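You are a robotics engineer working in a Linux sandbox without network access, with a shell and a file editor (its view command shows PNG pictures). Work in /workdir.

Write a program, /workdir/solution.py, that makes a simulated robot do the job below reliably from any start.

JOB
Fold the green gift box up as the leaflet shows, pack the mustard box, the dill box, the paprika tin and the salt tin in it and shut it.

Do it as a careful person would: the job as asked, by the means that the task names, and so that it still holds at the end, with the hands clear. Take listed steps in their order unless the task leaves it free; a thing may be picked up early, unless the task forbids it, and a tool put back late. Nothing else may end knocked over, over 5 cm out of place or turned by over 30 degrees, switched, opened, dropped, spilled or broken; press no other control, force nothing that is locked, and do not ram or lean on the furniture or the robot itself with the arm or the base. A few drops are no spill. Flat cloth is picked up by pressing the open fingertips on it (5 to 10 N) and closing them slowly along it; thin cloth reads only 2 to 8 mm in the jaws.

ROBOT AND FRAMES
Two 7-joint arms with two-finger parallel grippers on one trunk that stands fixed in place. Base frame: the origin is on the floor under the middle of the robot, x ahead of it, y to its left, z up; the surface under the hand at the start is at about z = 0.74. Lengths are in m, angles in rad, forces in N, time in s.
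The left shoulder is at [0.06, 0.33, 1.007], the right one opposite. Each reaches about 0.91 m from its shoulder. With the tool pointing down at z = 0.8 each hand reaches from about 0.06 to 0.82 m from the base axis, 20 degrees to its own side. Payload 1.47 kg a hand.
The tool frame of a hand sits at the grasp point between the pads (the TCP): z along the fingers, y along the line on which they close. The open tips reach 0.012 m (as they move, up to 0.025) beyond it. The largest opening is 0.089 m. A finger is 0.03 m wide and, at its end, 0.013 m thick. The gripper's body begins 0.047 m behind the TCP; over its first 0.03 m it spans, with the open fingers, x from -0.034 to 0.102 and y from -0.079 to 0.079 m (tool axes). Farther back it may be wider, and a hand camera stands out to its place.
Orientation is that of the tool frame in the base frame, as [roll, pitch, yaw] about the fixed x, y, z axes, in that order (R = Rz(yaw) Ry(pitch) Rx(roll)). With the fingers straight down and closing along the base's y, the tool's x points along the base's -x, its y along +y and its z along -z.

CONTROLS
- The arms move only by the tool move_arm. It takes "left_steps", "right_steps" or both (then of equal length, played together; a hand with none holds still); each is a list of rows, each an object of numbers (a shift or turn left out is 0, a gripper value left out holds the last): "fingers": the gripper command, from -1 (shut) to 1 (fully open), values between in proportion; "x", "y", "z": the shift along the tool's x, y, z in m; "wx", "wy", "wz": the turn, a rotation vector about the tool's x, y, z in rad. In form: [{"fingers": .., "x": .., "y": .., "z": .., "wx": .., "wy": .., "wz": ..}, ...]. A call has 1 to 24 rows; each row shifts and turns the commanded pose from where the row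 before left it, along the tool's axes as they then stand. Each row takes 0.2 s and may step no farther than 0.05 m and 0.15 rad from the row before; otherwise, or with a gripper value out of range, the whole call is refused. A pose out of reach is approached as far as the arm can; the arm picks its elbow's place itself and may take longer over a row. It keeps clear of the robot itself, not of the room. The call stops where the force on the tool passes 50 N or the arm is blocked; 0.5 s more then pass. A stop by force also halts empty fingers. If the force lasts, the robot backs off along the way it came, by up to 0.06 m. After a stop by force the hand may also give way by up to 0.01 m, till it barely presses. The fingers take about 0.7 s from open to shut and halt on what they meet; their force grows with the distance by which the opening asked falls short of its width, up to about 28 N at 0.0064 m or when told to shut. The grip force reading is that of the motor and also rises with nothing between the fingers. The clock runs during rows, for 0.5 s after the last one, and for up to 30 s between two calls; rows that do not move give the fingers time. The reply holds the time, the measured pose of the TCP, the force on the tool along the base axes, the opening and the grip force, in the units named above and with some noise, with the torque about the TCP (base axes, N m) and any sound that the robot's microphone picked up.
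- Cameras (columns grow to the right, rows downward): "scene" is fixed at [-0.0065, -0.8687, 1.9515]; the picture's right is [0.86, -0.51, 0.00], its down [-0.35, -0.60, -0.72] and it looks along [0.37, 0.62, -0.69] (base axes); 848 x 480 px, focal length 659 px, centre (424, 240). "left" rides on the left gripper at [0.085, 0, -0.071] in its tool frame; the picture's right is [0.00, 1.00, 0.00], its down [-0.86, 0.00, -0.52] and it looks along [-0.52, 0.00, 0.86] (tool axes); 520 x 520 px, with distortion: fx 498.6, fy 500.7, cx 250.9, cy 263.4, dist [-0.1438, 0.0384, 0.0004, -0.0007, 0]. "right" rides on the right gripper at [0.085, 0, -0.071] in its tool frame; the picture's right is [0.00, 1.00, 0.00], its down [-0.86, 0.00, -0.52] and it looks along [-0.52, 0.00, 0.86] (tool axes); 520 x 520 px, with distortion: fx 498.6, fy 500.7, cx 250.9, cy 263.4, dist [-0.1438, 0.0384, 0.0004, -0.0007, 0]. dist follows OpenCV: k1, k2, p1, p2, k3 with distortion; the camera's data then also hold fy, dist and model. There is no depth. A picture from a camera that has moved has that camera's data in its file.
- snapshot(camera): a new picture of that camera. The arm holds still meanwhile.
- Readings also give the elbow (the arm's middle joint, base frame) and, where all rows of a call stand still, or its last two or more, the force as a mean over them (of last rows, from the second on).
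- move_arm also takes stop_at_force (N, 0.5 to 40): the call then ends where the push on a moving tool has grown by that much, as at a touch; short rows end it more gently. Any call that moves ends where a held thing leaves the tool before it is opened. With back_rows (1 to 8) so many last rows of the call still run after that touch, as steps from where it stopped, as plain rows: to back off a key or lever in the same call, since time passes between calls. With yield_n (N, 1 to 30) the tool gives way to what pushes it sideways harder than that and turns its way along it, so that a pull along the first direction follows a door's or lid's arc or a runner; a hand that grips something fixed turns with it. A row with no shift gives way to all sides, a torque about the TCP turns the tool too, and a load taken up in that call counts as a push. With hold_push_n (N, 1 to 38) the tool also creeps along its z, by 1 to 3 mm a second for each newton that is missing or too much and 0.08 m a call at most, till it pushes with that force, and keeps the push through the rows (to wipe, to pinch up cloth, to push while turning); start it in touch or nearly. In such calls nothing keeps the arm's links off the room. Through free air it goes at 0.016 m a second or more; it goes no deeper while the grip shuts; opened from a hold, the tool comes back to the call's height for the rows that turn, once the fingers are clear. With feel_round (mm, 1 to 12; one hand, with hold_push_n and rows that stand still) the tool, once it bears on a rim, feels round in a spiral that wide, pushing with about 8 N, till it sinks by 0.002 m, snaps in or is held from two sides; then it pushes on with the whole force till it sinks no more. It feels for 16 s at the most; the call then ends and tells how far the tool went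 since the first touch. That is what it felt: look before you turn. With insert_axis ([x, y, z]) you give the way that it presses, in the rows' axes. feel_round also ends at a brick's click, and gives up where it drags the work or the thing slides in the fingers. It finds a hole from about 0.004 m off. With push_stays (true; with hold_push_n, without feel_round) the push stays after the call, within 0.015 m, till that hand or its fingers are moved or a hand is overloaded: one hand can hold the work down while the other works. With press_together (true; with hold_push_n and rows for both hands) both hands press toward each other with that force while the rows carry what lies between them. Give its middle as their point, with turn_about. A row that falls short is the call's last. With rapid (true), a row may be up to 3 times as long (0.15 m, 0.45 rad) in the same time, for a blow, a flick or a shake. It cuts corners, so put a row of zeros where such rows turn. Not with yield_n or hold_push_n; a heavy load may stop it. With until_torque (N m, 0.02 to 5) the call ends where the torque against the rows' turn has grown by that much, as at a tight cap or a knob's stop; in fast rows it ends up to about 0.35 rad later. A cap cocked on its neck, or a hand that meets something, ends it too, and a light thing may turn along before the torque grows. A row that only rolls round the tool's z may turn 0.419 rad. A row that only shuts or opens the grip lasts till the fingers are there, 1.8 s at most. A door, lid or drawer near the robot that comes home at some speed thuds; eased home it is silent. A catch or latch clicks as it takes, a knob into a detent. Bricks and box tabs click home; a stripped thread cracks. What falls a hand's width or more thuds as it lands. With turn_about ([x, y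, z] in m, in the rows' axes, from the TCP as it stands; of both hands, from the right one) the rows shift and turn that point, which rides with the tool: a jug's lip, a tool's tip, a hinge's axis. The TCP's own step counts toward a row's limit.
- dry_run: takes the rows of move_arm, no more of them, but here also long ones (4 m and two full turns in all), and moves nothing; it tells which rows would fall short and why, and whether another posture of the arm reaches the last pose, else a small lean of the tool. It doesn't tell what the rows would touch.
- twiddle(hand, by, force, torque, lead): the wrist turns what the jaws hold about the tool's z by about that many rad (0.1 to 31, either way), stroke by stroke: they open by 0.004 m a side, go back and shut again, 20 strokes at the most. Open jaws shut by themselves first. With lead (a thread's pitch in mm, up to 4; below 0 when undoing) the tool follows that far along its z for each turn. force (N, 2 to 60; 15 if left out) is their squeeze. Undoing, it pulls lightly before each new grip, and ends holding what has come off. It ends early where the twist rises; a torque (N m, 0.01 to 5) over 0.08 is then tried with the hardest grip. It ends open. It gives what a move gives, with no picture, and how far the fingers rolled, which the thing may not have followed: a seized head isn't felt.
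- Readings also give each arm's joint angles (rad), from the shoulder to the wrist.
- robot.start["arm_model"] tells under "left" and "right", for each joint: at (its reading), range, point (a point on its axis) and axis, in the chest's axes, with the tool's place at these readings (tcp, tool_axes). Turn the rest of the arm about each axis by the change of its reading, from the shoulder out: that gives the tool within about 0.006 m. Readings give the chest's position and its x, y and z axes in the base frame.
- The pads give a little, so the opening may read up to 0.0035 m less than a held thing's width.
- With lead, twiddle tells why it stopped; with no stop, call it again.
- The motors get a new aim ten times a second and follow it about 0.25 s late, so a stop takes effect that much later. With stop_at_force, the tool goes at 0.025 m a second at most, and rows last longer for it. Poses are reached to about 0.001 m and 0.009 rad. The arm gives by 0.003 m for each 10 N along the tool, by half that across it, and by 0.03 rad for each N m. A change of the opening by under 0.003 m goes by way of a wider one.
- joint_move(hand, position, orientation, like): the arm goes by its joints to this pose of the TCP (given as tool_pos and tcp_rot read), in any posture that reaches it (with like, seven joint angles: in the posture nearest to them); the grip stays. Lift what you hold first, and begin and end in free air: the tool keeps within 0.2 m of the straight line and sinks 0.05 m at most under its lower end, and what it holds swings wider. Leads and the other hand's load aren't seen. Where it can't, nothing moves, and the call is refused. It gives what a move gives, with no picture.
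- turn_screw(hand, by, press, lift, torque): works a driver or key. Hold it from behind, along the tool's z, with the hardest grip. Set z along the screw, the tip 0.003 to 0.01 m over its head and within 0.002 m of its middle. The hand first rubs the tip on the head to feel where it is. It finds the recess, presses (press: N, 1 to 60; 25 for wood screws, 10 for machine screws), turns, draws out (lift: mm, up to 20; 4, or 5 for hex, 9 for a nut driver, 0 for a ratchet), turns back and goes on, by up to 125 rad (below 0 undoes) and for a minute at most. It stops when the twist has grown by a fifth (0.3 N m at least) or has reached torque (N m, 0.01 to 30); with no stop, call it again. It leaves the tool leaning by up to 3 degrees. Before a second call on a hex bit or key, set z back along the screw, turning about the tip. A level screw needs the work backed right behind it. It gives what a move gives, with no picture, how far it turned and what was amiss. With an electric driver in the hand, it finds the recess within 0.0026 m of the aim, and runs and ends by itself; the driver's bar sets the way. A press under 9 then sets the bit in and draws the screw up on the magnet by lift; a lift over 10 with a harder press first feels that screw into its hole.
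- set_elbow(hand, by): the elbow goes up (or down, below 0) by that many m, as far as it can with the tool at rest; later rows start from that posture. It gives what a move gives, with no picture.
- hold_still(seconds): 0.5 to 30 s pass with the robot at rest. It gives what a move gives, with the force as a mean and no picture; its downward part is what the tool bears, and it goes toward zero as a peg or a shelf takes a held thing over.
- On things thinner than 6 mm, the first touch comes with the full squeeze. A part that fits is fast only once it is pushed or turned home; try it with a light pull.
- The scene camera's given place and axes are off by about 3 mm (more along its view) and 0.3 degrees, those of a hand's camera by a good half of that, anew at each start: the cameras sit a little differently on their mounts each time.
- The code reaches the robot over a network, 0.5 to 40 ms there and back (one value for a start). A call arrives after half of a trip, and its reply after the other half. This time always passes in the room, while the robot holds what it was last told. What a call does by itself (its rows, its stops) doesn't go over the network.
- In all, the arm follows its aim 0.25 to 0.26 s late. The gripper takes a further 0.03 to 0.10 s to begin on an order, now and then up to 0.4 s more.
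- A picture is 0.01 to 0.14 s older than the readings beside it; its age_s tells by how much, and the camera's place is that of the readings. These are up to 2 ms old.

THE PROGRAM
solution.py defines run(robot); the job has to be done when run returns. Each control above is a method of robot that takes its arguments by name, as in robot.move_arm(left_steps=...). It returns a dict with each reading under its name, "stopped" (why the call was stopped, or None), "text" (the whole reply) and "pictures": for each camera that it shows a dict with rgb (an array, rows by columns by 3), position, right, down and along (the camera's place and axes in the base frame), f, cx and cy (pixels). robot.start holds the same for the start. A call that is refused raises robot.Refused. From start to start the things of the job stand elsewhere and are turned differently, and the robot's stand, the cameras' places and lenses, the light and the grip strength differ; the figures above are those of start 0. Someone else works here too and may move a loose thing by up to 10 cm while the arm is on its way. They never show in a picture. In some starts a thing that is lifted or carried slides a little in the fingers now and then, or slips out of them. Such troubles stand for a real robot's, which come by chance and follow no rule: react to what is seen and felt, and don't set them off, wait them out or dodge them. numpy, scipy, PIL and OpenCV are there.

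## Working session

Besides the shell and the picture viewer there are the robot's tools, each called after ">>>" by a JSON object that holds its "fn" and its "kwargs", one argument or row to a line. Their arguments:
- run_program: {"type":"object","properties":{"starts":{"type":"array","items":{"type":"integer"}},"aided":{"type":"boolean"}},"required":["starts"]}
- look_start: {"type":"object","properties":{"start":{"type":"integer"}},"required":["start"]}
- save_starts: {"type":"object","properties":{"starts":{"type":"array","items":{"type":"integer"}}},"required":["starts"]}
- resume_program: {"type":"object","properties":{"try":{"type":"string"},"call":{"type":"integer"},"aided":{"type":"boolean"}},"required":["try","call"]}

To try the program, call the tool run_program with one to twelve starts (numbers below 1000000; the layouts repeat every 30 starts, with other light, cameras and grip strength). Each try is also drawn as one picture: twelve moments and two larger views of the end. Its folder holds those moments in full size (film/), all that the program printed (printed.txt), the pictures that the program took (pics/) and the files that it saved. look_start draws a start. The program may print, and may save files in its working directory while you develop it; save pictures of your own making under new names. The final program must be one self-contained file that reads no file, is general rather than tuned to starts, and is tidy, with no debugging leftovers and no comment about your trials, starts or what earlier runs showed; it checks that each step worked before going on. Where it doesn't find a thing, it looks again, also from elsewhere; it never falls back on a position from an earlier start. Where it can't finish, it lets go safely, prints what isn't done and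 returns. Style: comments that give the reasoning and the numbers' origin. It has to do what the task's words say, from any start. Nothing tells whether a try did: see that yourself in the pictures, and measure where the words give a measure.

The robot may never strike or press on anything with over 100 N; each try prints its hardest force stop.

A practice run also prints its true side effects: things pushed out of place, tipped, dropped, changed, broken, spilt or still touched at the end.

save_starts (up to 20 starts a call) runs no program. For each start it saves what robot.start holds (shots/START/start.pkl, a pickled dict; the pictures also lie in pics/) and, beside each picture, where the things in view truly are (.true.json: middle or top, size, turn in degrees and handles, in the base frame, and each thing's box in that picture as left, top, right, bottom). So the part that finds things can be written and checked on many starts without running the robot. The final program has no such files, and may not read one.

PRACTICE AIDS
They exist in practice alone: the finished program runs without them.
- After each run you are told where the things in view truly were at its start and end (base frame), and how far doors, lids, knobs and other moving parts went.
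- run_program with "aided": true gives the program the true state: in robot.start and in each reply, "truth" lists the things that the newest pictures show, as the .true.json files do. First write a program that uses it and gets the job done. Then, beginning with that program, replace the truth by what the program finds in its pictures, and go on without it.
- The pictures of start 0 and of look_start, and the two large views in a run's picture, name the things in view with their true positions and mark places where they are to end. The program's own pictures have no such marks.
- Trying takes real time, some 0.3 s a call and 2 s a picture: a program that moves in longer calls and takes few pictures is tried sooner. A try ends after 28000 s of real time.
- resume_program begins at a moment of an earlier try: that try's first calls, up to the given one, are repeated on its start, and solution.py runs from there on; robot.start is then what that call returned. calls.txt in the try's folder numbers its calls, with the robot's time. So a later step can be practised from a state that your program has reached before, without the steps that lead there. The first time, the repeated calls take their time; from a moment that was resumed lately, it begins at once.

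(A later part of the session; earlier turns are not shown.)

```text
truly, parts that move: green gift box front wall turns from 90 (shut) to 0 (open) degrees: 0 at the start, 0 to 147.7 on the way, 86.1 at the end; green gift box left front ear turns from 90 (shut) to 0 (open) degrees: -0 at the start, -30.8 to 153.6 on the way, 89.5 at the end; green gift box right front ear turns from 90 (shut) to 0 (open) degrees: -0 at the start, -30.8 to 154.6 on the way, 89.5 at the end; green gift box left outer wall turns from 90 (shut) to 0 (open) degrees: -0 at the start, -0.6 to 90.4 on the way, 89.6 at the end; green gift box left wall top turns from 90 (shut) to 0 (open) degrees: 0 at the start, -0.1 to 99.1 on the way, 81.1 at the end; green gift box right outer wall turns from 90 (shut) to 0 (open) degrees: -0 at the start, -0 to 90.4 on the way, 89.6 at the end; green gift box left inner wall turns from 90 (shut) to 0 (open) degrees: 0 at the start, -0.1 to 110.3 on the way, 98.2 at the end; green gift box right wall top turns from 90 (shut) to 0 (open) degrees: 0 at the start, -0.1 to 86.9 on the way, 79.3 at the end
The box is folded, packed and shut.

start 171: the program ran to its end; ended at 682 s after 384 calls; force stops 1, the hardest at 50 N; side effects: none; picture: runs/064_start171/film.png
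truly, at the start (base frame, m): green gift box middle [0.582, 0.114, 0.741], turned -74.0 degrees; mustard box middle [0.679, -0.301, 0.753], turned -16.0 degrees; green gift box inside top [0.586, 0.115, 0.743], turned -74.0 degrees; dill box middle [0.768, -0.412, 0.753], turned -16.0 degrees; paprika tin middle [0.792, -0.34, 0.753], turned -25.0 degrees; salt tin middle [0.654, -0.373, 0.753], turned -25.0 degrees; green gift box front wall middle [0.498, 0.089, 0.741], turned to 0.0 degrees (shut 90.0, open 0.0); green gift box right front ear middle [0.533, -0.026, 0.741], turned to -0.0 degrees (shut 90.0, open 0.0); green gift box left front ear middle [0.466, 0.205, 0.741], turned to -0.0 degrees (shut 90.0, open 0.0); green gift box right outer wall middle [0.618, -0.01, 0.741], turned to -0.0 degrees (shut 90.0, open 0.0); green gift box left outer wall middle [0.545, 0.237, 0.741], turned to -0.0 degrees (shut 90.0, open 0.0); green gift box right wall top middle [0.628, -0.043, 0.741], turned to 0.0 degrees (shut 90.0, open 0.0); green gift box left wall top middle [0.536, 0.27, 0.741], turned to 0.0 degrees (shut 90.0, open 0.0); green gift box right inner wall middle [0.637, -0.075, 0.741], turned to 0.0 degrees (shut 90.0, open 0.0); green gift box back wall middle [0.665, 0.138, 0.741], turned to -0.0 degrees (shut 90.0, open 0.0); green gift box left inner wall middle [0.526, 0.302, 0.741], turned to 0.0 degrees (shut 90.0, open 0.0)
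truly, at the end (base frame, m): green gift box middle [0.531, 0.142, 0.741], turned -91.0 degrees; green gift box left wall top middle [0.532, 0.237, 0.803], turned to 82.8 degrees (shut 90.0, open 0.0); green gift box left front ear middle [0.499, 0.238, 0.772], turned to 89.5 degrees (shut 90.0, open 0.0); green gift box left outer wall middle [0.532, 0.241, 0.772], turned to 89.6 degrees (shut 90.0, open 0.0); green gift box left inner wall middle [0.532, 0.234, 0.773], turned to 96.5 degrees (shut 90.0, open 0.0); green gift box left lid wing middle [0.532, 0.224, 0.778], turned to 102.9 degrees (shut 90.0, open 0.0); green gift box front wall middle [0.473, 0.143, 0.772], turned to 86.6 degrees (shut 90.0, open 0.0); green gift box lid middle [0.531, 0.142, 0.8], turned to 91.1 degrees (shut 90.0, open 0.0); green gift box tuck flap middle [0.477, 0.143, 0.771], turned to 88.4 degrees (shut 90.0, open 0.0)
truly, parts that move: green gift box front wall turns from 90 (shut) to 0 (open) degrees: 0 at the start, 0 to 149.3 on the way, 86.6 at the end; green gift box right front ear turns from 90 (shut) to 0 (open) degrees: -0 at the start, -37.9 to 153.7 on the way, 89.5 at the end; green gift box left front ear turns from 90 (shut) to 0 (open) degrees: -0 at the start, -37.9 to 153.6 on the way, 89.5 at the end; green gift box right outer wall turns from 90 (shut) to 0 (open) degrees: -0 at the start, -0 to 90.4 on the way, 89.6 at the end; green gift box left outer wall turns from 90 (shut) to 0 (open) degrees: -0 at the start, -1.8 to 90.4 on the way, 89.6 at the end; green gift box right wall top turns from 90 (shut) to 0 (open) degrees: 0 at the start, -0.2 to 99.5 on the way, 82.2 at the end; green gift box left wall top turns from 90 (shut) to 0 (open) degrees: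 0 at the start, -0.1 to 99.3 on the way, 82.8 at the end; green gift box right inner wall turns from 90 (shut) to 0 (open) degrees: 0 at the start, -0.2 to 109.3 on the way, 97.1 at the end
The box is folded, packed and shut.

start 172: the program ran to its end; ended at 743 s after 400 calls; force stops 2, the hardest at 50 N; side effects: none; picture: runs/064_start172/film.png
truly, at the start (base frame, m): green gift box middle [0.54, 0.17, 0.741], turned -72.0 degrees; mustard box middle [0.541, -0.169, 0.753], turned 20.0 degrees; green gift box inside top [0.544, 0.171, 0.743], turned -72.0 degrees; dill box middle [0.677, -0.208, 0.753], turned 20.0 degrees; paprika tin middle [0.656, -0.135, 0.753], turned 11.0 degrees; salt tin middle [0.562, -0.242, 0.753], turned 11.0 degrees; green gift box front wall middle [0.458, 0.143, 0.741], turned to 0.0 degrees (shut 90.0, open 0.0); green gift box left front ear middle [0.421, 0.257, 0.741], turned to -0.0 degrees (shut 90.0, open 0.0); green gift box right front ear middle [0.496, 0.03, 0.741], turned to -0.0 degrees (shut 90.0, open 0.0); green gift box left outer wall middle [0.5, 0.293, 0.741], turned to -0.0 degrees (shut 90.0, open 0.0); green gift box right outer wall middle [0.58, 0.047, 0.741], turned to -0.0 degrees (shut 90.0, open 0.0); green gift box left wall top middle [0.489, 0.325, 0.741], turned to 0.0 degrees (shut 90.0, open 0.0); green gift box back wall middle [0.623, 0.197, 0.741], turned to -0.0 degrees (shut 90.0, open 0.0); green gift box right wall top middle [0.591, 0.015, 0.741], turned to 0.0 degrees (shut 90.0, open 0.0); green gift box left inner wall middle [0.479, 0.357, 0.741], turned to 0.0 degrees (shut 90.0, open 0.0); green gift box left back ear middle [0.584, 0.311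, 0.741], turned to 0.0 degrees (shut 90.0, open 0.0)
truly, at the end (base frame, m): green gift box middle [0.533, 0.139, 0.741], turned -92.0 degrees; green gift box left wall top middle [0.536, 0.235, 0.803], turned to 83.6 degrees (shut 90.0, open 0.0); green gift box left outer wall middle [0.536, 0.238, 0.772], turned to 89.6 degrees (shut 90.0, open 0.0); green gift box left inner wall middle [0.535, 0.231, 0.773], turned to 95.7 degrees (shut 90.0, open 0.0); green gift box left lid wing middle [0.536, 0.221, 0.778], turned to 103.0 degrees (shut 90.0, open 0.0); green gift box front wall middle [0.476, 0.141, 0.772], turned to 89.1 degrees (shut 90.0, open 0.0); green gift box lid middle [0.533, 0.139, 0.8], turned to 91.1 degrees (shut 90.0, open 0.0); green gift box tuck flap middle [0.479, 0.141, 0.771], turned to 88.4 degrees (shut 90.0, open 0.0)
truly, parts that move: green gift box front wall turns from 90 (shut) to 0 (open) degrees: 0 at the start, 0 to 143.8 on the way, 89.1 at the end; green gift box left front ear turns from 90 (shut) to 0 (open) degrees: -0 at the start, -20.5 to 151.9 on the way, 89.5 at the end; green gift box right front ear turns from 90 (shut) to 0 (open) degrees: -0 at the start, -20.5 to 154 on the way, 89.5 at the end; green gift box left outer wall turns from 90 (shut) to 0 (open) degrees: -0 at the start, -0.7 to 90.4 on the way, 89.6 at the end; green gift box right outer wall turns from 90 (shut) to 0 (open) degrees: -0 at the start, -0 to 90.4 on the way, 89.6 at the end; green gift box left wall top turns from 90 (shut) to 0 (open) degrees: 0 at the start, -0.1 to 98.4 on the way, 83.6 at the end; green gift box back wall turns from 90 (shut) to 0 (open) degrees: -0 at the start, -0 to 162.1 on the way, 91.3 at the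 end; green gift box right wall top turns from 90 (shut) to 0 (open) degrees: 0 at the start, -0.1 to 95.5 on the way, 82.3 at the end
The box is folded, packed and shut.

start 173: the program ran to its end; ended at 1150 s after 445 calls; force stops 1, the hardest at 50 N; side effects: none; picture: runs/064_start173/film.png
truly, at the start (base frame, m): green gift box middle [0.554, 0.26, 0.741], turned -87.0 degrees; mustard box middle [0.66, -0.277, 0.753], turned 76.0 degrees; green gift box inside top [0.558, 0.26, 0.743], turned -87.0 degrees; dill box middle [0.768, -0.184, 0.753], turned 76.0 degrees; paprika tin middle [0.695, -0.162, 0.753], turned 67.0 degrees; salt tin middle [0.733, -0.299, 0.753], turned 67.0 degrees; green gift box front wall middle [0.467, 0.254, 0.741], turned to 0.0 degrees (shut 90.0, open 0.0); green gift box right front ear middle [0.476, 0.135, 0.741], turned to -0.0 degrees (shut 90.0, open 0.0); green gift box right outer wall middle [0.562, 0.131, 0.741], turned to -0.0 degrees (shut 90.0, open 0.0); green gift box right wall top middle [0.564, 0.097, 0.741], turned to 0.0 degrees (shut 90.0, open 0.0); green gift box back wall middle [0.641, 0.265, 0.741], turned to -0.0 degrees (shut 90.0, open 0.0); green gift box left front ear middle [0.461, 0.374, 0.741], turned to -0.0 degrees (shut 90.0, open 0.0); green gift box right inner wall middle [0.566, 0.064, 0.741], turned to 0.0 degrees (shut 90.0, open 0.0); green gift box right back ear middle [0.647, 0.145, 0.741], turned to 0.0 degrees (shut 90.0, open 0.0); green gift box left outer wall middle [0.546, 0.388, 0.741], turned to -0.0 degrees (shut 90.0, open 0.0); green gift box left wall top middle [0.544, 0.422, 0.741], turned to 0.0 degrees (shut 90.0, open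 0.0)
truly, at the end (base frame, m): green gift box middle [0.531, 0.142, 0.741], turned -90.0 degrees; green gift box inside top [0.535, 0.142, 0.743], turned -90.0 degrees; dill box middle [0.768, -0.184, 0.753], turned 76.0 degrees; paprika tin middle [0.695, -0.162, 0.753], turned 67.0 degrees; salt tin middle [0.733, -0.299, 0.753], turned 67.0 degrees; green gift box left wall top middle [0.53, 0.237, 0.803], turned to 82.9 degrees (shut 90.0, open 0.0); green gift box left lid wing middle [0.622, 0.252, 0.845], turned to 0.1 degrees (shut 90.0, open 0.0); green gift box left outer wall middle [0.53, 0.24, 0.772], turned to 89.6 degrees (shut 90.0, open 0.0); green gift box left inner wall middle [0.53, 0.233, 0.773], turned to 96.4 degrees (shut 90.0, open 0.0); green gift box front wall middle [0.474, 0.141, 0.772], turned to 89.4 degrees (shut 90.0, open 0.0); red napkin middle [0.616, -0.646, 0.762]; green gift box lid middle [0.622, 0.142, 0.845], turned to -39.2 degrees (shut 90.0, open 0.0); green gift box tuck flap middle [0.674, 0.142, 0.908], turned to 0.3 degrees (shut 90.0, open 0.0)
truly, parts that move: green gift box front wall turns from 90 (shut) to 0 (open) degrees: 0 at the start, 0 to 147.9 on the way, 89.4 at the end; green gift box right front ear turns from 90 (shut) to 0 (open) degrees: -0 at the start, -31.7 to 154.7 on the way, 89.5 at the end; green gift box right outer wall turns from 90 (shut) to 0 (open) degrees: -0 at the start, -0 to 90.4 on the way, 89.6 at the end; green gift box right wall top turns from 90 (shut) to 0 (open) degrees: 0 at the start, 0 to 99.3 on the way, 93.6 at the end; green gift box back wall turns from 90 (shut) to 0 (open) degrees: -0 at the start, -0 to 162.4 on the way, 89.7 at the end; green gift box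 left front ear turns from 90 (shut) to 0 (open) degrees: -0 at the start, -31.7 to 152 on the way, 89.5 at the end; green gift box right inner wall turns from 90 (shut) to 0 (open) degrees: 0 at the start, 0 to 109.1 on the way, 85.7 at the end; green gift box right back ear turns from 90 (shut) to 0 (open) degrees: 0 at the start, -78.6 to 151.3 on the way, 89.5 at the end
Stopped, as the mustard box is not to be seen. Not done: pack the mustard box, pack the dill box, pack the paprika tin, pack the salt tin, bend the lid's wings and tuck flap, shut the lid.

start 174: the program ran to its end; ended at 809 s after 436 calls; force stops 1, the hardest at 50 N; side effects: none; picture: runs/064_start174/film.png
truly, at the start (base frame, m): green gift box middle [0.534, 0.258, 0.741], turned -84.0 degrees; mustard box middle [0.62, -0.336, 0.753], turned 115.0 degrees; green gift box inside top [0.538, 0.258, 0.743], turned -84.0 degrees; dill box middle [0.646, -0.196, 0.753], turned 115.0 degrees; paprika tin middle [0.575, -0.224, 0.753], turned 106.0 degrees; salt tin middle [0.69, -0.308, 0.753], turned 106.0 degrees; green gift box right front ear middle [0.46, 0.13, 0.741], turned to -0.0 degrees (shut 90.0, open 0.0); green gift box front wall middle [0.447, 0.249, 0.741], turned to 0.0 degrees (shut 90.0, open 0.0); green gift box right outer wall middle [0.546, 0.129, 0.741], turned to -0.0 degrees (shut 90.0, open 0.0); green gift box right wall top middle [0.549, 0.096, 0.741], turned to 0.0 degrees (shut 90.0, open 0.0); green gift box right inner wall middle [0.553, 0.063, 0.741], turned to 0.0 degrees (shut 90.0, open 0.0); green gift box right back ear middle [0.631, 0.147, 0.741], turned to 0.0 degrees (shut 90.0, open 0.0); green gift box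 back wall middle [0.62, 0.266, 0.741], turned to -0.0 degrees (shut 90.0, open 0.0); green gift box left front ear middle [0.437, 0.369, 0.741], turned to -0.0 degrees (shut 90.0, open 0.0); green gift box left outer wall middle [0.521, 0.386, 0.741], turned to -0.0 degrees (shut 90.0, open 0.0); seasoning tray middle [0.633, -0.266, 0.746], turned 112.0 degrees
truly, at the end (base frame, m): green gift box middle [0.488, 0.136, 0.741], turned -91.0 degrees; green gift box left wall top middle [0.49, 0.231, 0.803], turned to 82.7 degrees (shut 90.0, open 0.0); green gift box left outer wall middle [0.49, 0.235, 0.772], turned to 89.6 degrees (shut 90.0, open 0.0); green gift box left inner wall middle [0.49, 0.228, 0.773], turned to 96.6 degrees (shut 90.0, open 0.0); green gift box left lid wing middle [0.49, 0.218, 0.779], turned to 103.1 degrees (shut 90.0, open 0.0); green gift box lid middle [0.488, 0.136, 0.8], turned to 90.8 degrees (shut 90.0, open 0.0); green gift box front wall middle [0.431, 0.138, 0.772], turned to 89.1 degrees (shut 90.0, open 0.0); green gift box tuck flap middle [0.434, 0.137, 0.771], turned to 88.8 degrees (shut 90.0, open 0.0); red napkin middle [0.566, -0.696, 0.762]; seasoning tray middle [0.633, -0.266, 0.746], turned 112.0 degrees; green gift box back wall middle [0.543, 0.135, 0.772], turned to 91.3 degrees (shut 90.0, open 0.0)
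truly, parts that move: green gift box right front ear turns from 90 (shut) to 0 (open) degrees: -0 at the start, -29.9 to 154.1 on the way, 89.5 at the end; green gift box front wall turns from 90 (shut) to 0 (open) degrees: 0 at the start, 0 to 147.5 on the way, 89.1 at the end; green gift box right outer wall turns from 90 (shut) to 0 (open) degrees: -0 at the start, -0 to 90.4 on the way, 89.6 at the end; green gift box right wall top turns from 90 (shut) to 0 (open) degrees: 0 at the start, 0 to 97.7 on the way, 81.8 at the end; green gift box right inner wall turns from 90 (shut) to 0 (open) degrees: 0 at the start, 0 to 109.3 on the way, 97.5 at the end; green gift box right back ear turns from 90 (shut) to 0 (open) degrees: 0 at the start, -77.4 to 154 on the way, 89.5 at the end; green gift box back wall turns from 90 (shut) to 0 (open) degrees: -0 at the start, -0 to 162.1 on the way, 91.3 at the end; green gift box left front ear turns from 90 (shut) to 0 (open) degrees: -0 at the start, -29.9 to 153.4 on the way, 89.5 at the end
The box is folded, packed and shut.

start 175: the program ran to its end; ended at 892 s after 501 calls; force stops 0; side effects: none; picture: runs/064_start175/film.png
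truly, at the start (base frame, m): green gift box middle [0.598, 0.339, 0.741], turned -68.0 degrees; mustard box middle [0.612, -0.033, 0.753], turned -9.0 degrees; green gift box inside top [0.602, 0.34, 0.743], turned -68.0 degrees; dill box middle [0.713, -0.132, 0.753], turned -9.0 degrees; paprika tin middle [0.729, -0.058, 0.753], turned -18.0 degrees; salt tin middle [0.596, -0.107, 0.753], turned -18.0 degrees; green gift box front wall middle [0.518, 0.306, 0.741], turned to 0.0 degrees (shut 90.0, open 0.0); green gift box right front ear middle [0.564, 0.195, 0.741], turned to -0.0 degrees (shut 90.0, open 0.0); seasoning tray middle [0.662, -0.082, 0.746], turned -12.0 degrees; green gift box left front ear middle [0.473, 0.417, 0.741], turned to -0.0 degrees (shut 90.0, open 0.0); green gift box right outer wall middle [0.647, 0.219, 0.741], turned to -0.0 degrees (shut 90.0, open 0.0); green gift box right wall top middle [0.66, 0.188, 0.741], turned to 0.0 degrees (shut 90.0, open 0.0); green gift box left outer wall middle [0.549, 0.458, 0.741], turned to -0.0 degrees (shut 90.0, open 0.0); green gift box right inner wall middle [0.672, 0.157, 0.741], turned to 0.0 degrees (shut 90.0, open 0.0); green gift box left wall top middle [0.536, 0.49, 0.741], turned to 0.0 degrees (shut 90.0, open 0.0); green gift box back wall middle [0.679, 0.372, 0.741], turned to -0.0 degrees (shut 90.0, open 0.0)
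truly, at the end (base frame, m): green gift box middle [0.559, 0.165, 0.741], turned -98.0 degrees; green gift box left wall top middle [0.571, 0.259, 0.803], turned to 83.8 degrees (shut 90.0, open 0.0); green gift box left outer wall middle [0.572, 0.262, 0.772], turned to 89.6 degrees (shut 90.0, open 0.0); green gift box left inner wall middle [0.571, 0.255, 0.773], turned to 95.5 degrees (shut 90.0, open 0.0); green gift box left lid wing middle [0.57, 0.246, 0.779], turned to 103.1 degrees (shut 90.0, open 0.0); green gift box front wall middle [0.502, 0.172, 0.772], turned to 89.1 degrees (shut 90.0, open 0.0); green gift box tuck flap middle [0.505, 0.172, 0.772], turned to 89.2 degrees (shut 90.0, open 0.0); green gift box lid middle [0.559, 0.165, 0.801], turned to 90.4 degrees (shut 90.0, open 0.0); red napkin middle [0.666, -0.647, 0.762]
truly, parts that move: green gift box front wall turns from 90 (shut) to 0 (open) degrees: 0 at the start, 0 to 144.4 on the way, 89.1 at the end; green gift box right front ear turns from 90 (shut) to 0 (open) degrees: -0 at the start, -36.9 to 151.8 on the way, 89.5 at the end; green gift box left front ear turns from 90 (shut) to 0 (open) degrees: -0 at the start, -22.2 to 154 on the way, 89.5 at the end; green gift box right outer wall turns from 90 (shut) to 0 (open) degrees: -0 at the start, -0 to 90.4 on the way, 89.6 at the end; green gift box right wall top turns from 90 (shut) to 0 (open) degrees: 0 at the start, -0.2 to 98.3 on the way, 82.5 at the end; green gift box left outer wall turns from 90 (shut) to 0 (open) degrees: -0 at the start, -0.4 to 90.4 on the way, 89.6 at the end; green gift box right inner wall turns from 90 (shut) to 0 (open) degrees: 0 at the start, -0.1 to 110 on the way, 96.8 at the end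; green gift box left wall top turns from 90 (shut) to 0 (open) degrees: 0 at the start, 0 to 98.3 on the way, 83.8 at the end
The box is folded, packed and shut.

start 176: the program ran to its end; ended at 719 s after 401 calls; force stops 0; side effects: none; picture: runs/064_start176/film.png
truly, at the start (base frame, m): green gift box middle [0.538, 0.115, 0.741], turned 46.0 degrees; mustard box middle [0.574, -0.329, 0.753], turned 144.0 degrees; green gift box inside top [0.535, 0.118, 0.743], turned 46.0 degrees; dill box middle [0.529, -0.194, 0.753], turned 144.0 degrees; paprika tin middle [0.481, -0.253, 0.753], turned 135.0 degrees; salt tin middle [0.622, -0.27, 0.753], turned 135.0 degrees; green gift box back wall middle [0.475, 0.177, 0.741], turned to -0.0 degrees (shut 90.0, open 0.0); green gift box left back ear middle [0.392, 0.09, 0.741], turned to 0.0 degrees (shut 90.0, open 0.0); green gift box lid middle [0.415, 0.236, 0.741], turned to -0.0 degrees (shut 90.0, open 0.0); green gift box left lid wing middle [0.337, 0.159, 0.741], turned to 0.0 degrees (shut 90.0, open 0.0); green gift box left outer wall middle [0.447, 0.023, 0.741], turned to -0.0 degrees (shut 90.0, open 0.0); green gift box left wall top middle [0.423, -0.001, 0.741], turned to 0.0 degrees (shut 90.0, open 0.0); green gift box left inner wall middle [0.4, -0.024, 0.741], turned to 0.0 degrees (shut 90.0, open 0.0); green gift box right back ear middle [0.561, 0.261, 0.741], turned to 0.0 degrees (shut 90.0, open 0.0); green gift box tuck flap middle [0.356, 0.294, 0.741], turned to -0.0 degrees (shut 90.0, open 0.0); green gift box front wall middle [0.599, 0.055, 0.741], turned to 0.0 degrees (shut 90.0, open 0.0)
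truly, at the end (base frame, m): green gift box left wall top middle [0.404, 0.335, 0.803], turned to 84.5 degrees (shut 90.0, open 0.0); green gift box left outer wall middle [0.404, 0.338, 0.772], turned to 89.6 degrees (shut 90.0, open 0.0); green gift box left lid wing middle [0.408, 0.322, 0.778], turned to 103.1 degrees (shut 90.0, open 0.0); green gift box left inner wall middle [0.405, 0.331, 0.773], turned to 94.8 degrees (shut 90.0, open 0.0); green gift box left front ear middle [0.372, 0.327, 0.772], turned to 89.5 degrees (shut 90.0, open 0.0); green gift box lid middle [0.427, 0.242, 0.8], turned to 91.1 degrees (shut 90.0, open 0.0); green gift box back wall middle [0.481, 0.255, 0.772], turned to 91.3 degrees (shut 90.0, open 0.0); green gift box tuck flap middle [0.374, 0.229, 0.771], turned to 88.5 degrees (shut 90.0, open 0.0); green gift box front wall middle [0.37, 0.228, 0.772], turned to 86.5 degrees (shut 90.0, open 0.0); green gift box right wall top middle [0.448, 0.149, 0.803], turned to 83.3 degrees (shut 90.0, open 0.0); seasoning tray middle [0.551, -0.261, 0.746], turned 141.0 degrees; green gift box right lid wing middle [0.446, 0.162, 0.778], turned to 103.2 degrees (shut 90.0, open 0.0); green gift box right inner wall middle [0.448, 0.153, 0.773], turned to 96.0 degrees (shut 90.0, open 0.0); green gift box right front ear middle [0.416, 0.142, 0.772], turned to 89.5 degrees (shut 90.0, open 0.0); green gift box right outer wall middle [0.449, 0.146, 0.772], turned to 89.6 degrees (shut 90.0, open 0.0)
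truly, parts that move: green gift box back wall turns from 90 (shut) to 0 (open) degrees: -0 at the start, -0 to 162.2 on the way, 91.3 at the end; green gift box left back ear turns from 90 (shut) to 0 (open) degrees: 0 at the start, -78 to 151.8 on the way, 89.5 at the end; green gift box lid turns from 90 (shut) to 0 (open) degrees: -0 at the start, -71.3 to 91.1 on the way, 91.1 at the end; green gift box left lid wing turns from 90 (shut) to 0 (open) degrees: 0 at the start, 0 to 172 on the way, 103.1 at the end; green gift box left outer wall turns from 90 (shut) to 0 (open) degrees: -0 at the start, -1.7 to 90.4 on the way, 89.6 at the end; green gift box left wall top turns from 90 (shut) to 0 (open) degrees: 0 at the start, 0 to 99 on the way, 84.5 at the end; green gift box left inner wall turns from 90 (shut) to 0 (open) degrees: 0 at the start, 0 to 109.9 on the way, 94.8 at the end; green gift box right back ear turns from 90 (shut) to 0 (open) degrees: 0 at the start, -78 to 153.9 on the way, 89.5 at the end
The box is folded, packed and shut.

start 177: the program ran to its end; ended at 773 s after 436 calls; force stops 0; side effects: none; picture: runs/064_start177/film.png
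truly, at the start (base frame, m): green gift box middle [0.559, 0.319, 0.741], turned -82.0 degrees; mustard box middle [0.583, -0.121, 0.753], turned 50.0 degrees; green gift box inside top [0.563, 0.319, 0.743], turned -82.0 degrees; dill box middle [0.721, -0.086, 0.753], turned 50.0 degrees; paprika tin middle [0.665, -0.034, 0.753], turned 41.0 degrees; salt tin middle [0.638, -0.173, 0.753], turned 41.0 degrees; green gift box right front ear middle [0.49, 0.189, 0.741], turned to -0.0 degrees (shut 90.0, open 0.0); green gift box front wall middle [0.473, 0.307, 0.741], turned to 0.0 degrees (shut 90.0, open 0.0); green gift box right outer wall middle [0.576, 0.191, 0.741], turned to -0.0 degrees (shut 90.0, open 0.0); green gift box right wall top middle [0.58, 0.157, 0.741], turned to 0.0 degrees (shut 90.0, open 0.0); seasoning tray middle [0.652, -0.103, 0.746], turned 47.0 degrees; green gift box right inner wall middle [0.585, 0.124, 0.741], turned to 0.0 degrees (shut 90.0, open 0.0); green gift box left front ear middle [0.458, 0.426, 0.741], turned to -0.0 degrees (shut 90.0, open 0.0); green gift box right back ear middle [0.66, 0.211, 0.741], turned to 0.0 degrees (shut 90.0, open 0.0); green gift box back wall middle [0.645, 0.33, 0.741], turned to -0.0 degrees (shut 90.0, open 0.0); green gift box left outer wall middle [0.542, 0.447, 0.741], turned to -0.0 degrees (shut 90.0, open 0.0)
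truly, at the end (base frame, m): green gift box middle [0.529, 0.139, 0.741], turned -91.0 degrees; green gift box left wall top middle [0.53, 0.234, 0.803], turned to 82.1 degrees (shut 90.0, open 0.0); green gift box left outer wall middle [0.531, 0.238, 0.772], turned to 89.6 degrees (shut 90.0, open 0.0); green gift box left inner wall middle [0.53, 0.231, 0.773], turned to 97.2 degrees (shut 90.0, open 0.0); green gift box left lid wing middle [0.53, 0.221, 0.78], turned to 103.0 degrees (shut 90.0, open 0.0); green gift box lid middle [0.529, 0.139, 0.802], turned to 89.4 degrees (shut 90.0, open 0.0); green gift box tuck flap middle [0.475, 0.14, 0.774], turned to 90.2 degrees (shut 90.0, open 0.0); green gift box front wall middle [0.472, 0.14, 0.772], turned to 89.1 degrees (shut 90.0, open 0.0)
truly, parts that move: green gift box right front ear turns from 90 (shut) to 0 (open) degrees: -0 at the start, -32.6 to 151.2 on the way, 89.5 at the end; green gift box front wall turns from 90 (shut) to 0 (open) degrees: 0 at the start, 0 to 148.1 on the way, 89.1 at the end; green gift box right outer wall turns from 90 (shut) to 0 (open) degrees: -0 at the start, -0 to 90.4 on the way, 89.6 at the end; green gift box right wall top turns from 90 (shut) to 0 (open) degrees: 0 at the start, 0 to 99.1 on the way, 82.3 at the end; green gift box right inner wall turns from 90 (shut) to 0 (open) degrees: 0 at the start, 0 to 109.4 on the way, 96.9 at the end; green gift box left front ear turns from 90 (shut) to 0 (open) degrees: -0 at the start, -32.6 to 154 on the way, 89.5 at the end; green gift box right back ear turns from 90 (shut) to 0 (open) degrees: 0 at the start, -77.5 to 150.4 on the way, 89.5 at the end; green gift box back wall turns from 90 (shut) to 0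 (open) degrees: -0 at the start, -0 to 162.1 on the way, 91.3 at the end
The box is folded, packed and shut.

start 178: the program ran to its end; ended at 720 s after 405 calls; force stops 0; side effects: none; picture: runs/064_start178/film.png
truly, at the start (base frame, m): green gift box middle [0.493, 0.157, 0.741], turned -104.0 degrees; mustard box middle [0.676, -0.317, 0.753], turned -136.0 degrees; green gift box inside top [0.497, 0.156, 0.743], turned -104.0 degrees; dill box middle [0.535, -0.338, 0.753], turned -136.0 degrees; paprika tin middle [0.585, -0.396, 0.753], turned -145.0 degrees; salt tin middle [0.626, -0.259, 0.753], turned -145.0 degrees; green gift box right front ear middle [0.382, 0.061, 0.741], turned to -0.0 degrees (shut 90.0, open 0.0); green gift box right outer wall middle [0.463, 0.032, 0.741], turned to -0.0 degrees (shut 90.0, open 0.0); green gift box right wall top middle [0.455, -0.001, 0.741], turned to 0.0 degrees (shut 90.0, open 0.0); green gift box right inner wall middle [0.447, -0.033, 0.741], turned to 0.0 degrees (shut 90.0, open 0.0); green gift box front wall middle [0.409, 0.178, 0.741], turned to 0.0 degrees (shut 90.0, open 0.0); green gift box right back ear middle [0.548, 0.021, 0.741], turned to 0.0 degrees (shut 90.0, open 0.0); green gift box back wall middle [0.578, 0.137, 0.741], turned to -0.0 degrees (shut 90.0, open 0.0); seasoning tray middle [0.606, -0.328, 0.746], turned -139.0 degrees; green gift box left front ear middle [0.438, 0.294, 0.741], turned to -0.0 degrees (shut 90.0, open 0.0); green gift box right lid wing middle [0.636, 0.01, 0.741], turned to 0.0 degrees (shut 90.0, open 0.0)
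truly, at the end (base frame, m): green gift box middle [0.486, 0.143, 0.741], turned -91.0 degrees; green gift box left wall top middle [0.489, 0.238, 0.803], turned to 82.8 degrees (shut 90.0, open 0.0); green gift box left outer wall middle [0.489, 0.241, 0.772], turned to 89.6 degrees (shut 90.0, open 0.0); green gift box left inner wall middle [0.489, 0.234, 0.773], turned to 96.4 degrees (shut 90.0, open 0.0); green gift box left lid wing middle [0.489, 0.225, 0.779], turned to 103.1 degrees (shut 90.0, open 0.0); seasoning tray middle [0.606, -0.328, 0.746], turned -139.0 degrees; green gift box lid middle [0.487, 0.143, 0.801], turned to 90.2 degrees (shut 90.0, open 0.0); green gift box tuck flap middle [0.432, 0.144, 0.773], turned to 89.4 degrees (shut 90.0, open 0.0); green gift box front wall middle [0.429, 0.144, 0.772], turned to 89.1 degrees (shut 90.0, open 0.0); green gift box back wall middle [0.542, 0.142, 0.772], turned to 91.3 degrees (shut 90.0, open 0.0)
truly, parts that move: green gift box right front ear turns from 90 (shut) to 0 (open) degrees: -0 at the start, -47.1 to 151 on the way, 89.5 at the end; green gift box right outer wall turns from 90 (shut) to 0 (open) degrees: -0 at the start, -0 to 90.4 on the way, 89.6 at the end; green gift box right wall top turns from 90 (shut) to 0 (open) degrees: 0 at the start, 0 to 99.3 on the way, 83.6 at the end; green gift box right inner wall turns from 90 (shut) to 0 (open) degrees: 0 at the start, 0 to 108.8 on the way, 95.7 at the end; green gift box front wall turns from 90 (shut) to 0 (open) degrees: 0 at the start, 0 to 151.6 on the way, 89.1 at the end; green gift box right back ear turns from 90 (shut) to 0 (open) degrees: 0 at the start, -78.8 to 151.3 on the way, 89.5 at the end; green gift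 box back wall turns from 90 (shut) to 0 (open) degrees: -0 at the start, -0 to 162.5 on the way, 91.3 at the end; green gift box left front ear turns from 90 (shut) to 0 (open) degrees: -0 at the start, -47.1 to 153.1 on the way, 89.5 at the end
The box is folded, packed and shut.

start 179: the program ran to its end; ended at 725 s after 410 calls; force stops 0; side effects: none; picture: runs/064_start179/film.png
truly, at the start (base frame, m): green gift box middle [0.598, 0.102, 0.741], turned -66.0 degrees; mustard box middle [0.767, -0.253, 0.753], turned -123.0 degrees; green gift box inside top [0.601, 0.103, 0.743], turned -66.0 degrees; dill box middle [0.635, -0.306, 0.753], turned -123.0 degrees; paprika tin middle [0.697, -0.35, 0.753], turned -132.0 degrees; salt tin middle [0.706, -0.209, 0.753], turned -132.0 degrees; green gift box front wall middle [0.518, 0.066, 0.741], turned to 0.0 degrees (shut 90.0, open 0.0); green gift box left front ear middle [0.471, 0.176, 0.741], turned to -0.0 degrees (shut 90.0, open 0.0); green gift box left outer wall middle [0.545, 0.22, 0.741], turned to -0.0 degrees (shut 90.0, open 0.0); green gift box left wall top middle [0.532, 0.25, 0.741], turned to 0.0 degrees (shut 90.0, open 0.0); green gift box right front ear middle [0.568, -0.043, 0.741], turned to -0.0 degrees (shut 90.0, open 0.0); green gift box left inner wall middle [0.518, 0.281, 0.741], turned to 0.0 degrees (shut 90.0, open 0.0); green gift box back wall middle [0.677, 0.137, 0.741], turned to -0.0 degrees (shut 90.0, open 0.0); green gift box left back ear middle [0.627, 0.246, 0.741], turned to 0.0 degrees (shut 90.0, open 0.0); green gift box right outer wall middle [0.65, -0.016, 0.741], turned to -0.0 degrees (shut 90.0, open 0.0);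 green gift box right wall top middle [0.664, -0.047, 0.741], turned to 0.0 degrees (shut 90.0, open 0.0)
truly, at the end (base frame, m): green gift box middle [0.577, 0.128, 0.741], turned -98.0 degrees; green gift box left wall top middle [0.591, 0.222, 0.803], turned to 79.8 degrees (shut 90.0, open 0.0); green gift box left outer wall middle [0.591, 0.226, 0.772], turned to 89.6 degrees (shut 90.0, open 0.0); green gift box left inner wall middle [0.59, 0.219, 0.774], turned to 99.4 degrees (shut 90.0, open 0.0); green gift box left lid wing middle [0.589, 0.209, 0.779], turned to 103.0 degrees (shut 90.0, open 0.0); green gift box front wall middle [0.521, 0.136, 0.772], turned to 89.1 degrees (shut 90.0, open 0.0); green gift box tuck flap middle [0.524, 0.136, 0.772], turned to 89.3 degrees (shut 90.0, open 0.0); green gift box lid middle [0.577, 0.128, 0.801], turned to 90.3 degrees (shut 90.0, open 0.0)
truly, parts that move: green gift box front wall turns from 90 (shut) to 0 (open) degrees: 0 at the start, 0 to 149.5 on the way, 89.1 at the end; green gift box left front ear turns from 90 (shut) to 0 (open) degrees: -0 at the start, -38.8 to 152.7 on the way, 89.5 at the end; green gift box left outer wall turns from 90 (shut) to 0 (open) degrees: -0 at the start, -1.7 to 90.4 on the way, 89.6 at the end; green gift box left wall top turns from 90 (shut) to 0 (open) degrees: 0 at the start, 0 to 98.7 on the way, 79.8 at the end; green gift box right front ear turns from 90 (shut) to 0 (open) degrees: -0 at the start, -38.8 to 153.6 on the way, 89.5 at the end; green gift box left inner wall turns from 90 (shut) to 0 (open) degrees: 0 at the start, 0 to 110.3 on the way, 99.4 at the end; green gift box back wall turns from 90 (shut) to 0 (open) degrees: -0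 at the start, -0 to 162.5 on the way, 91.3 at the end; green gift box left back ear turns from 90 (shut) to 0 (open) degrees: 0 at the start, -78.8 to 154.6 on the way, 89.5 at the end
The box is folded, packed and shut.
```

```bash
cd /workdir; sed -n '/^def table_edge/,/^def /p;/^def search_tray/,$p' src/c_vision.py; for s in 168 169 173; do ls runs/064_start$s/pics/*.png | sed 's/.*\///;s/.png//' | tr '\n' ' '; echo; done; ls runs/064_start168; head -3 runs/064_start168/calls.txt
```

```text
def table_edge(pictures):
    """The x of the table's front edge. Card may jut out over it and tells nothing."""
    wood, card = Map(pictures, wood_colour, TABLE), Map(pictures, card_colour, TABLE)
    wood_beyond = np.cumsum((wood.values * (card.values < 0)).sum(axis=0)[::-1])
    return wood.x[0, ::-1][wood_beyond.argmax()]


def rectangle(length, width):
def search_tray(pictures, near):
    """The tray's place: the rectangle round the spices that is not wood."""
    view = Map(pictures, lambda picture: 1 - wood_colour(picture), TABLE + TRAY_SIZE[2], near, (200, 200))
    return view.search([rectangle(*TRAY_SIZE[:2])], range(0, 180, 3))


# The spices. Each is 18 mm high and has a white label in the middle of its coloured top.
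# The ramps reach from a white thing to the colour; glare leaves about half of that.

def mustard_colour(picture):
    return ramp(picture.green_blue - picture.red_green, 0.1, 0.5) * (picture.red_green > 0)


def dill_colour(picture):
    return ramp(picture.green_blue, 0.1, -0.3)


def paprika_colour(picture):
    return ramp(picture.red_green - picture.green_blue, 0.0, 0.5)


def grey_colour(picture):
    return ramp(np.abs(picture.red_green) + np.abs(picture.green_blue), 0.6, 0.4)


def salt_colour(picture):
    darker_than_label = ramp(cv2.dilate(picture.light, square(81)) - picture.light, 0.3, 1.3)
    return grey_colour(picture) * darker_than_label


Spice = namedtuple("Spice", "colour outline label width round")
SPICE_HEIGHT = 18.0
SPICE_TOP = TABLE + TRAY_FLOOR + SPICE_HEIGHT
SPICE_BOX = rectangle(66, 42), rectangle(56, 16), 42.0, False
SPICE_TIN = np.array([(23 * cos(a), 23 * sin(a)) for a in range(0, 360, 15)]), rectangle(29, 11), 46.0, True
SPICES = {"mustard box": Spice(mustard_colour, *SPICE_BOX), "dill box": Spice(dill_colour, *SPICE_BOX),
          "paprika tin": Spice(paprika_colour, *SPICE_TIN), "salt tin": Spice(salt_colour, *SPICE_TIN)}


def overturned(spice):
    """Underneath it has no label, and a tin is of bare metal there."""
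    return spice._replace(colour=grey_colour if spice.round else spice.colour, label=None)


def search_spice(picture, spice, top, near, reach):
    """The place (x, y, yaw) of a spice whose top is at this height, within reach of a spot; or None.

    The top must have more of the colour than both its label and its surroundings."""
    view = Map([picture], spice.colour, top, near[:2], (reach + 45,) * 2, 1.5)

    def scores_at(yaw):
        face, wider = (view.drawn([scale * spice.outline], yaw, 55) for scale in (1, 1.35))
        if spice.label is None:
            return view.mean(face) - view.mean(wider - face) - 0.6      # the corner of a larger thing stands out by 1.1
        label = view.drawn([spice.label], yaw, 55)
        on_label, on_face, round_about = map(view.mean, (label, face - label, wider - face))
        return np.sqrt(np.maximum(on_face - on_label, 0) * np.maximum(on_face - round_about, 0))

    score, place = view.best(scores_at, range(0, 180, 15))
    score, place = view.best(scores_at, np.arange(-8, 9, 2) + place[2])
    return place if score > 0.7 else None     # a spice scores 0.9 to 1.6, other things 0.5 at most
000_left 000_right 000_scene 001_left 002_right 003_scene 008_left 010_left 014_right 016_right 019_right 022_right 025_right 030_left 069_right 074_left 076_left 078_left 081_left 083_left 
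000_left 000_right 000_scene 001_left 002_right 003_scene 007_left 009_left 013_right 015_right 018_right 021_right 025_right 048_left 052_right 086_left 088_left 090_left 093_left 095_left 097_left 
000_left 000_right 000_scene 001_left 002_right 003_scene 008_left 010_left 014_right 016_right 019_right 023_right 057_left 061_left 072_left 077_right 102_left 107_left 128_left 133_left 142_left 145_right 172_left 178_left 205_right 224_right 244_right 250_right 269_left 290_left 295_right 298_right 306_right 312_right 316_left 324_left 328_right 330_right 332_right 335_right 338_left 341_right 344_right 346_right 348_right 351_left 355_right 357_right 359_right 361_right 363_right 367_left 370_right 373_right 376_right 379_right 381_right 383_right 386_left 390_right 392_right 394_right 396_right 400_left 403_right 405_right 407_right 409_right 412_right 415_left 418_right 428_right 430_right 432_right 434_right 437_left 441_right 443_right 445_right 447_right 450_left 454_right 456_right 458_right 460_right 462_right 465_left 469_right 472_right 475_right 477_right 479_right 481_right 485_left 488_right 490_right 492_right 494_right 497_left 501_right 
calls.txt
film
film.png
pics
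printed.txt
solution.py
1 0.1 s snapshot
2 0.1 s snapshot
3 0.2 s snapshot
```

View /workdir/runs/064_start173/film.png

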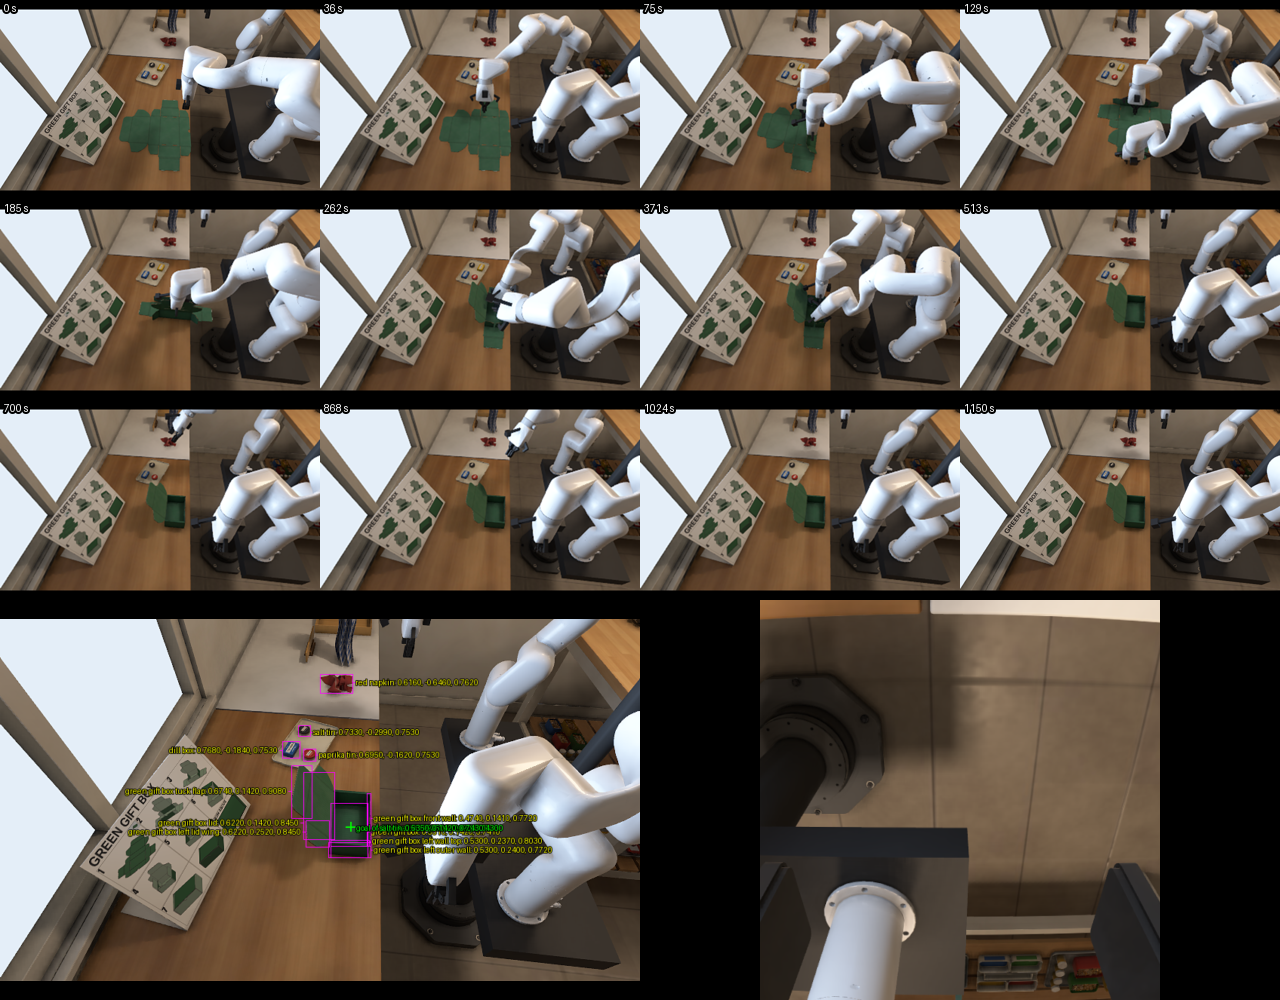

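```bash
cd /workdir/runs/064_start173/pics; python -c "
from PIL import Image
n=['298_right','306_right','312_right','316_left','324_left','328_right']
W=Image.new('RGB',(1560,1040))
for i,k in enumerate(n): W.paste(Image.open(k+'.png').convert('RGB'),((i%3)*520,(i//3)*520))
W.resize((1350,900)).save('/tmp/m.png')"; sed -n '252,285p' ../calls.txt | tr '\n' ';'
```

```text
252 467.3 s joint_move;253 468.7 s move_arm;254 468.7 s snapshot;255 470.2 s move_arm;256 472.7 s joint_move;257 472.8 s snapshot;258 474.0 s move_arm;259 477.7 s move_arm;260 478.8 s move_arm;261 480.3 s move_arm;262 483.1 s move_arm;263 485.3 s move_arm;264 485.3 s snapshot;265 487.0 s move_arm;266 488.1 s move_arm;267 489.6 s move_arm;268 491.5 s joint_move;269 492.4 s move_arm;270 492.5 s snapshot;271 496.2 s joint_move;272 497.4 s move_arm;273 499.4 s joint_move;274 499.5 s snapshot;275 500.8 s move_arm;276 501.9 s move_arm;277 504.4 s move_arm;278 505.6 s move_arm;279 506.7 s move_arm;280 508.7 s joint_move;281 509.9 s move_arm;282 509.9 s snapshot;283 512.5 s joint_move;284 514.0 s joint_move;285 514.0 s snapshot;
```

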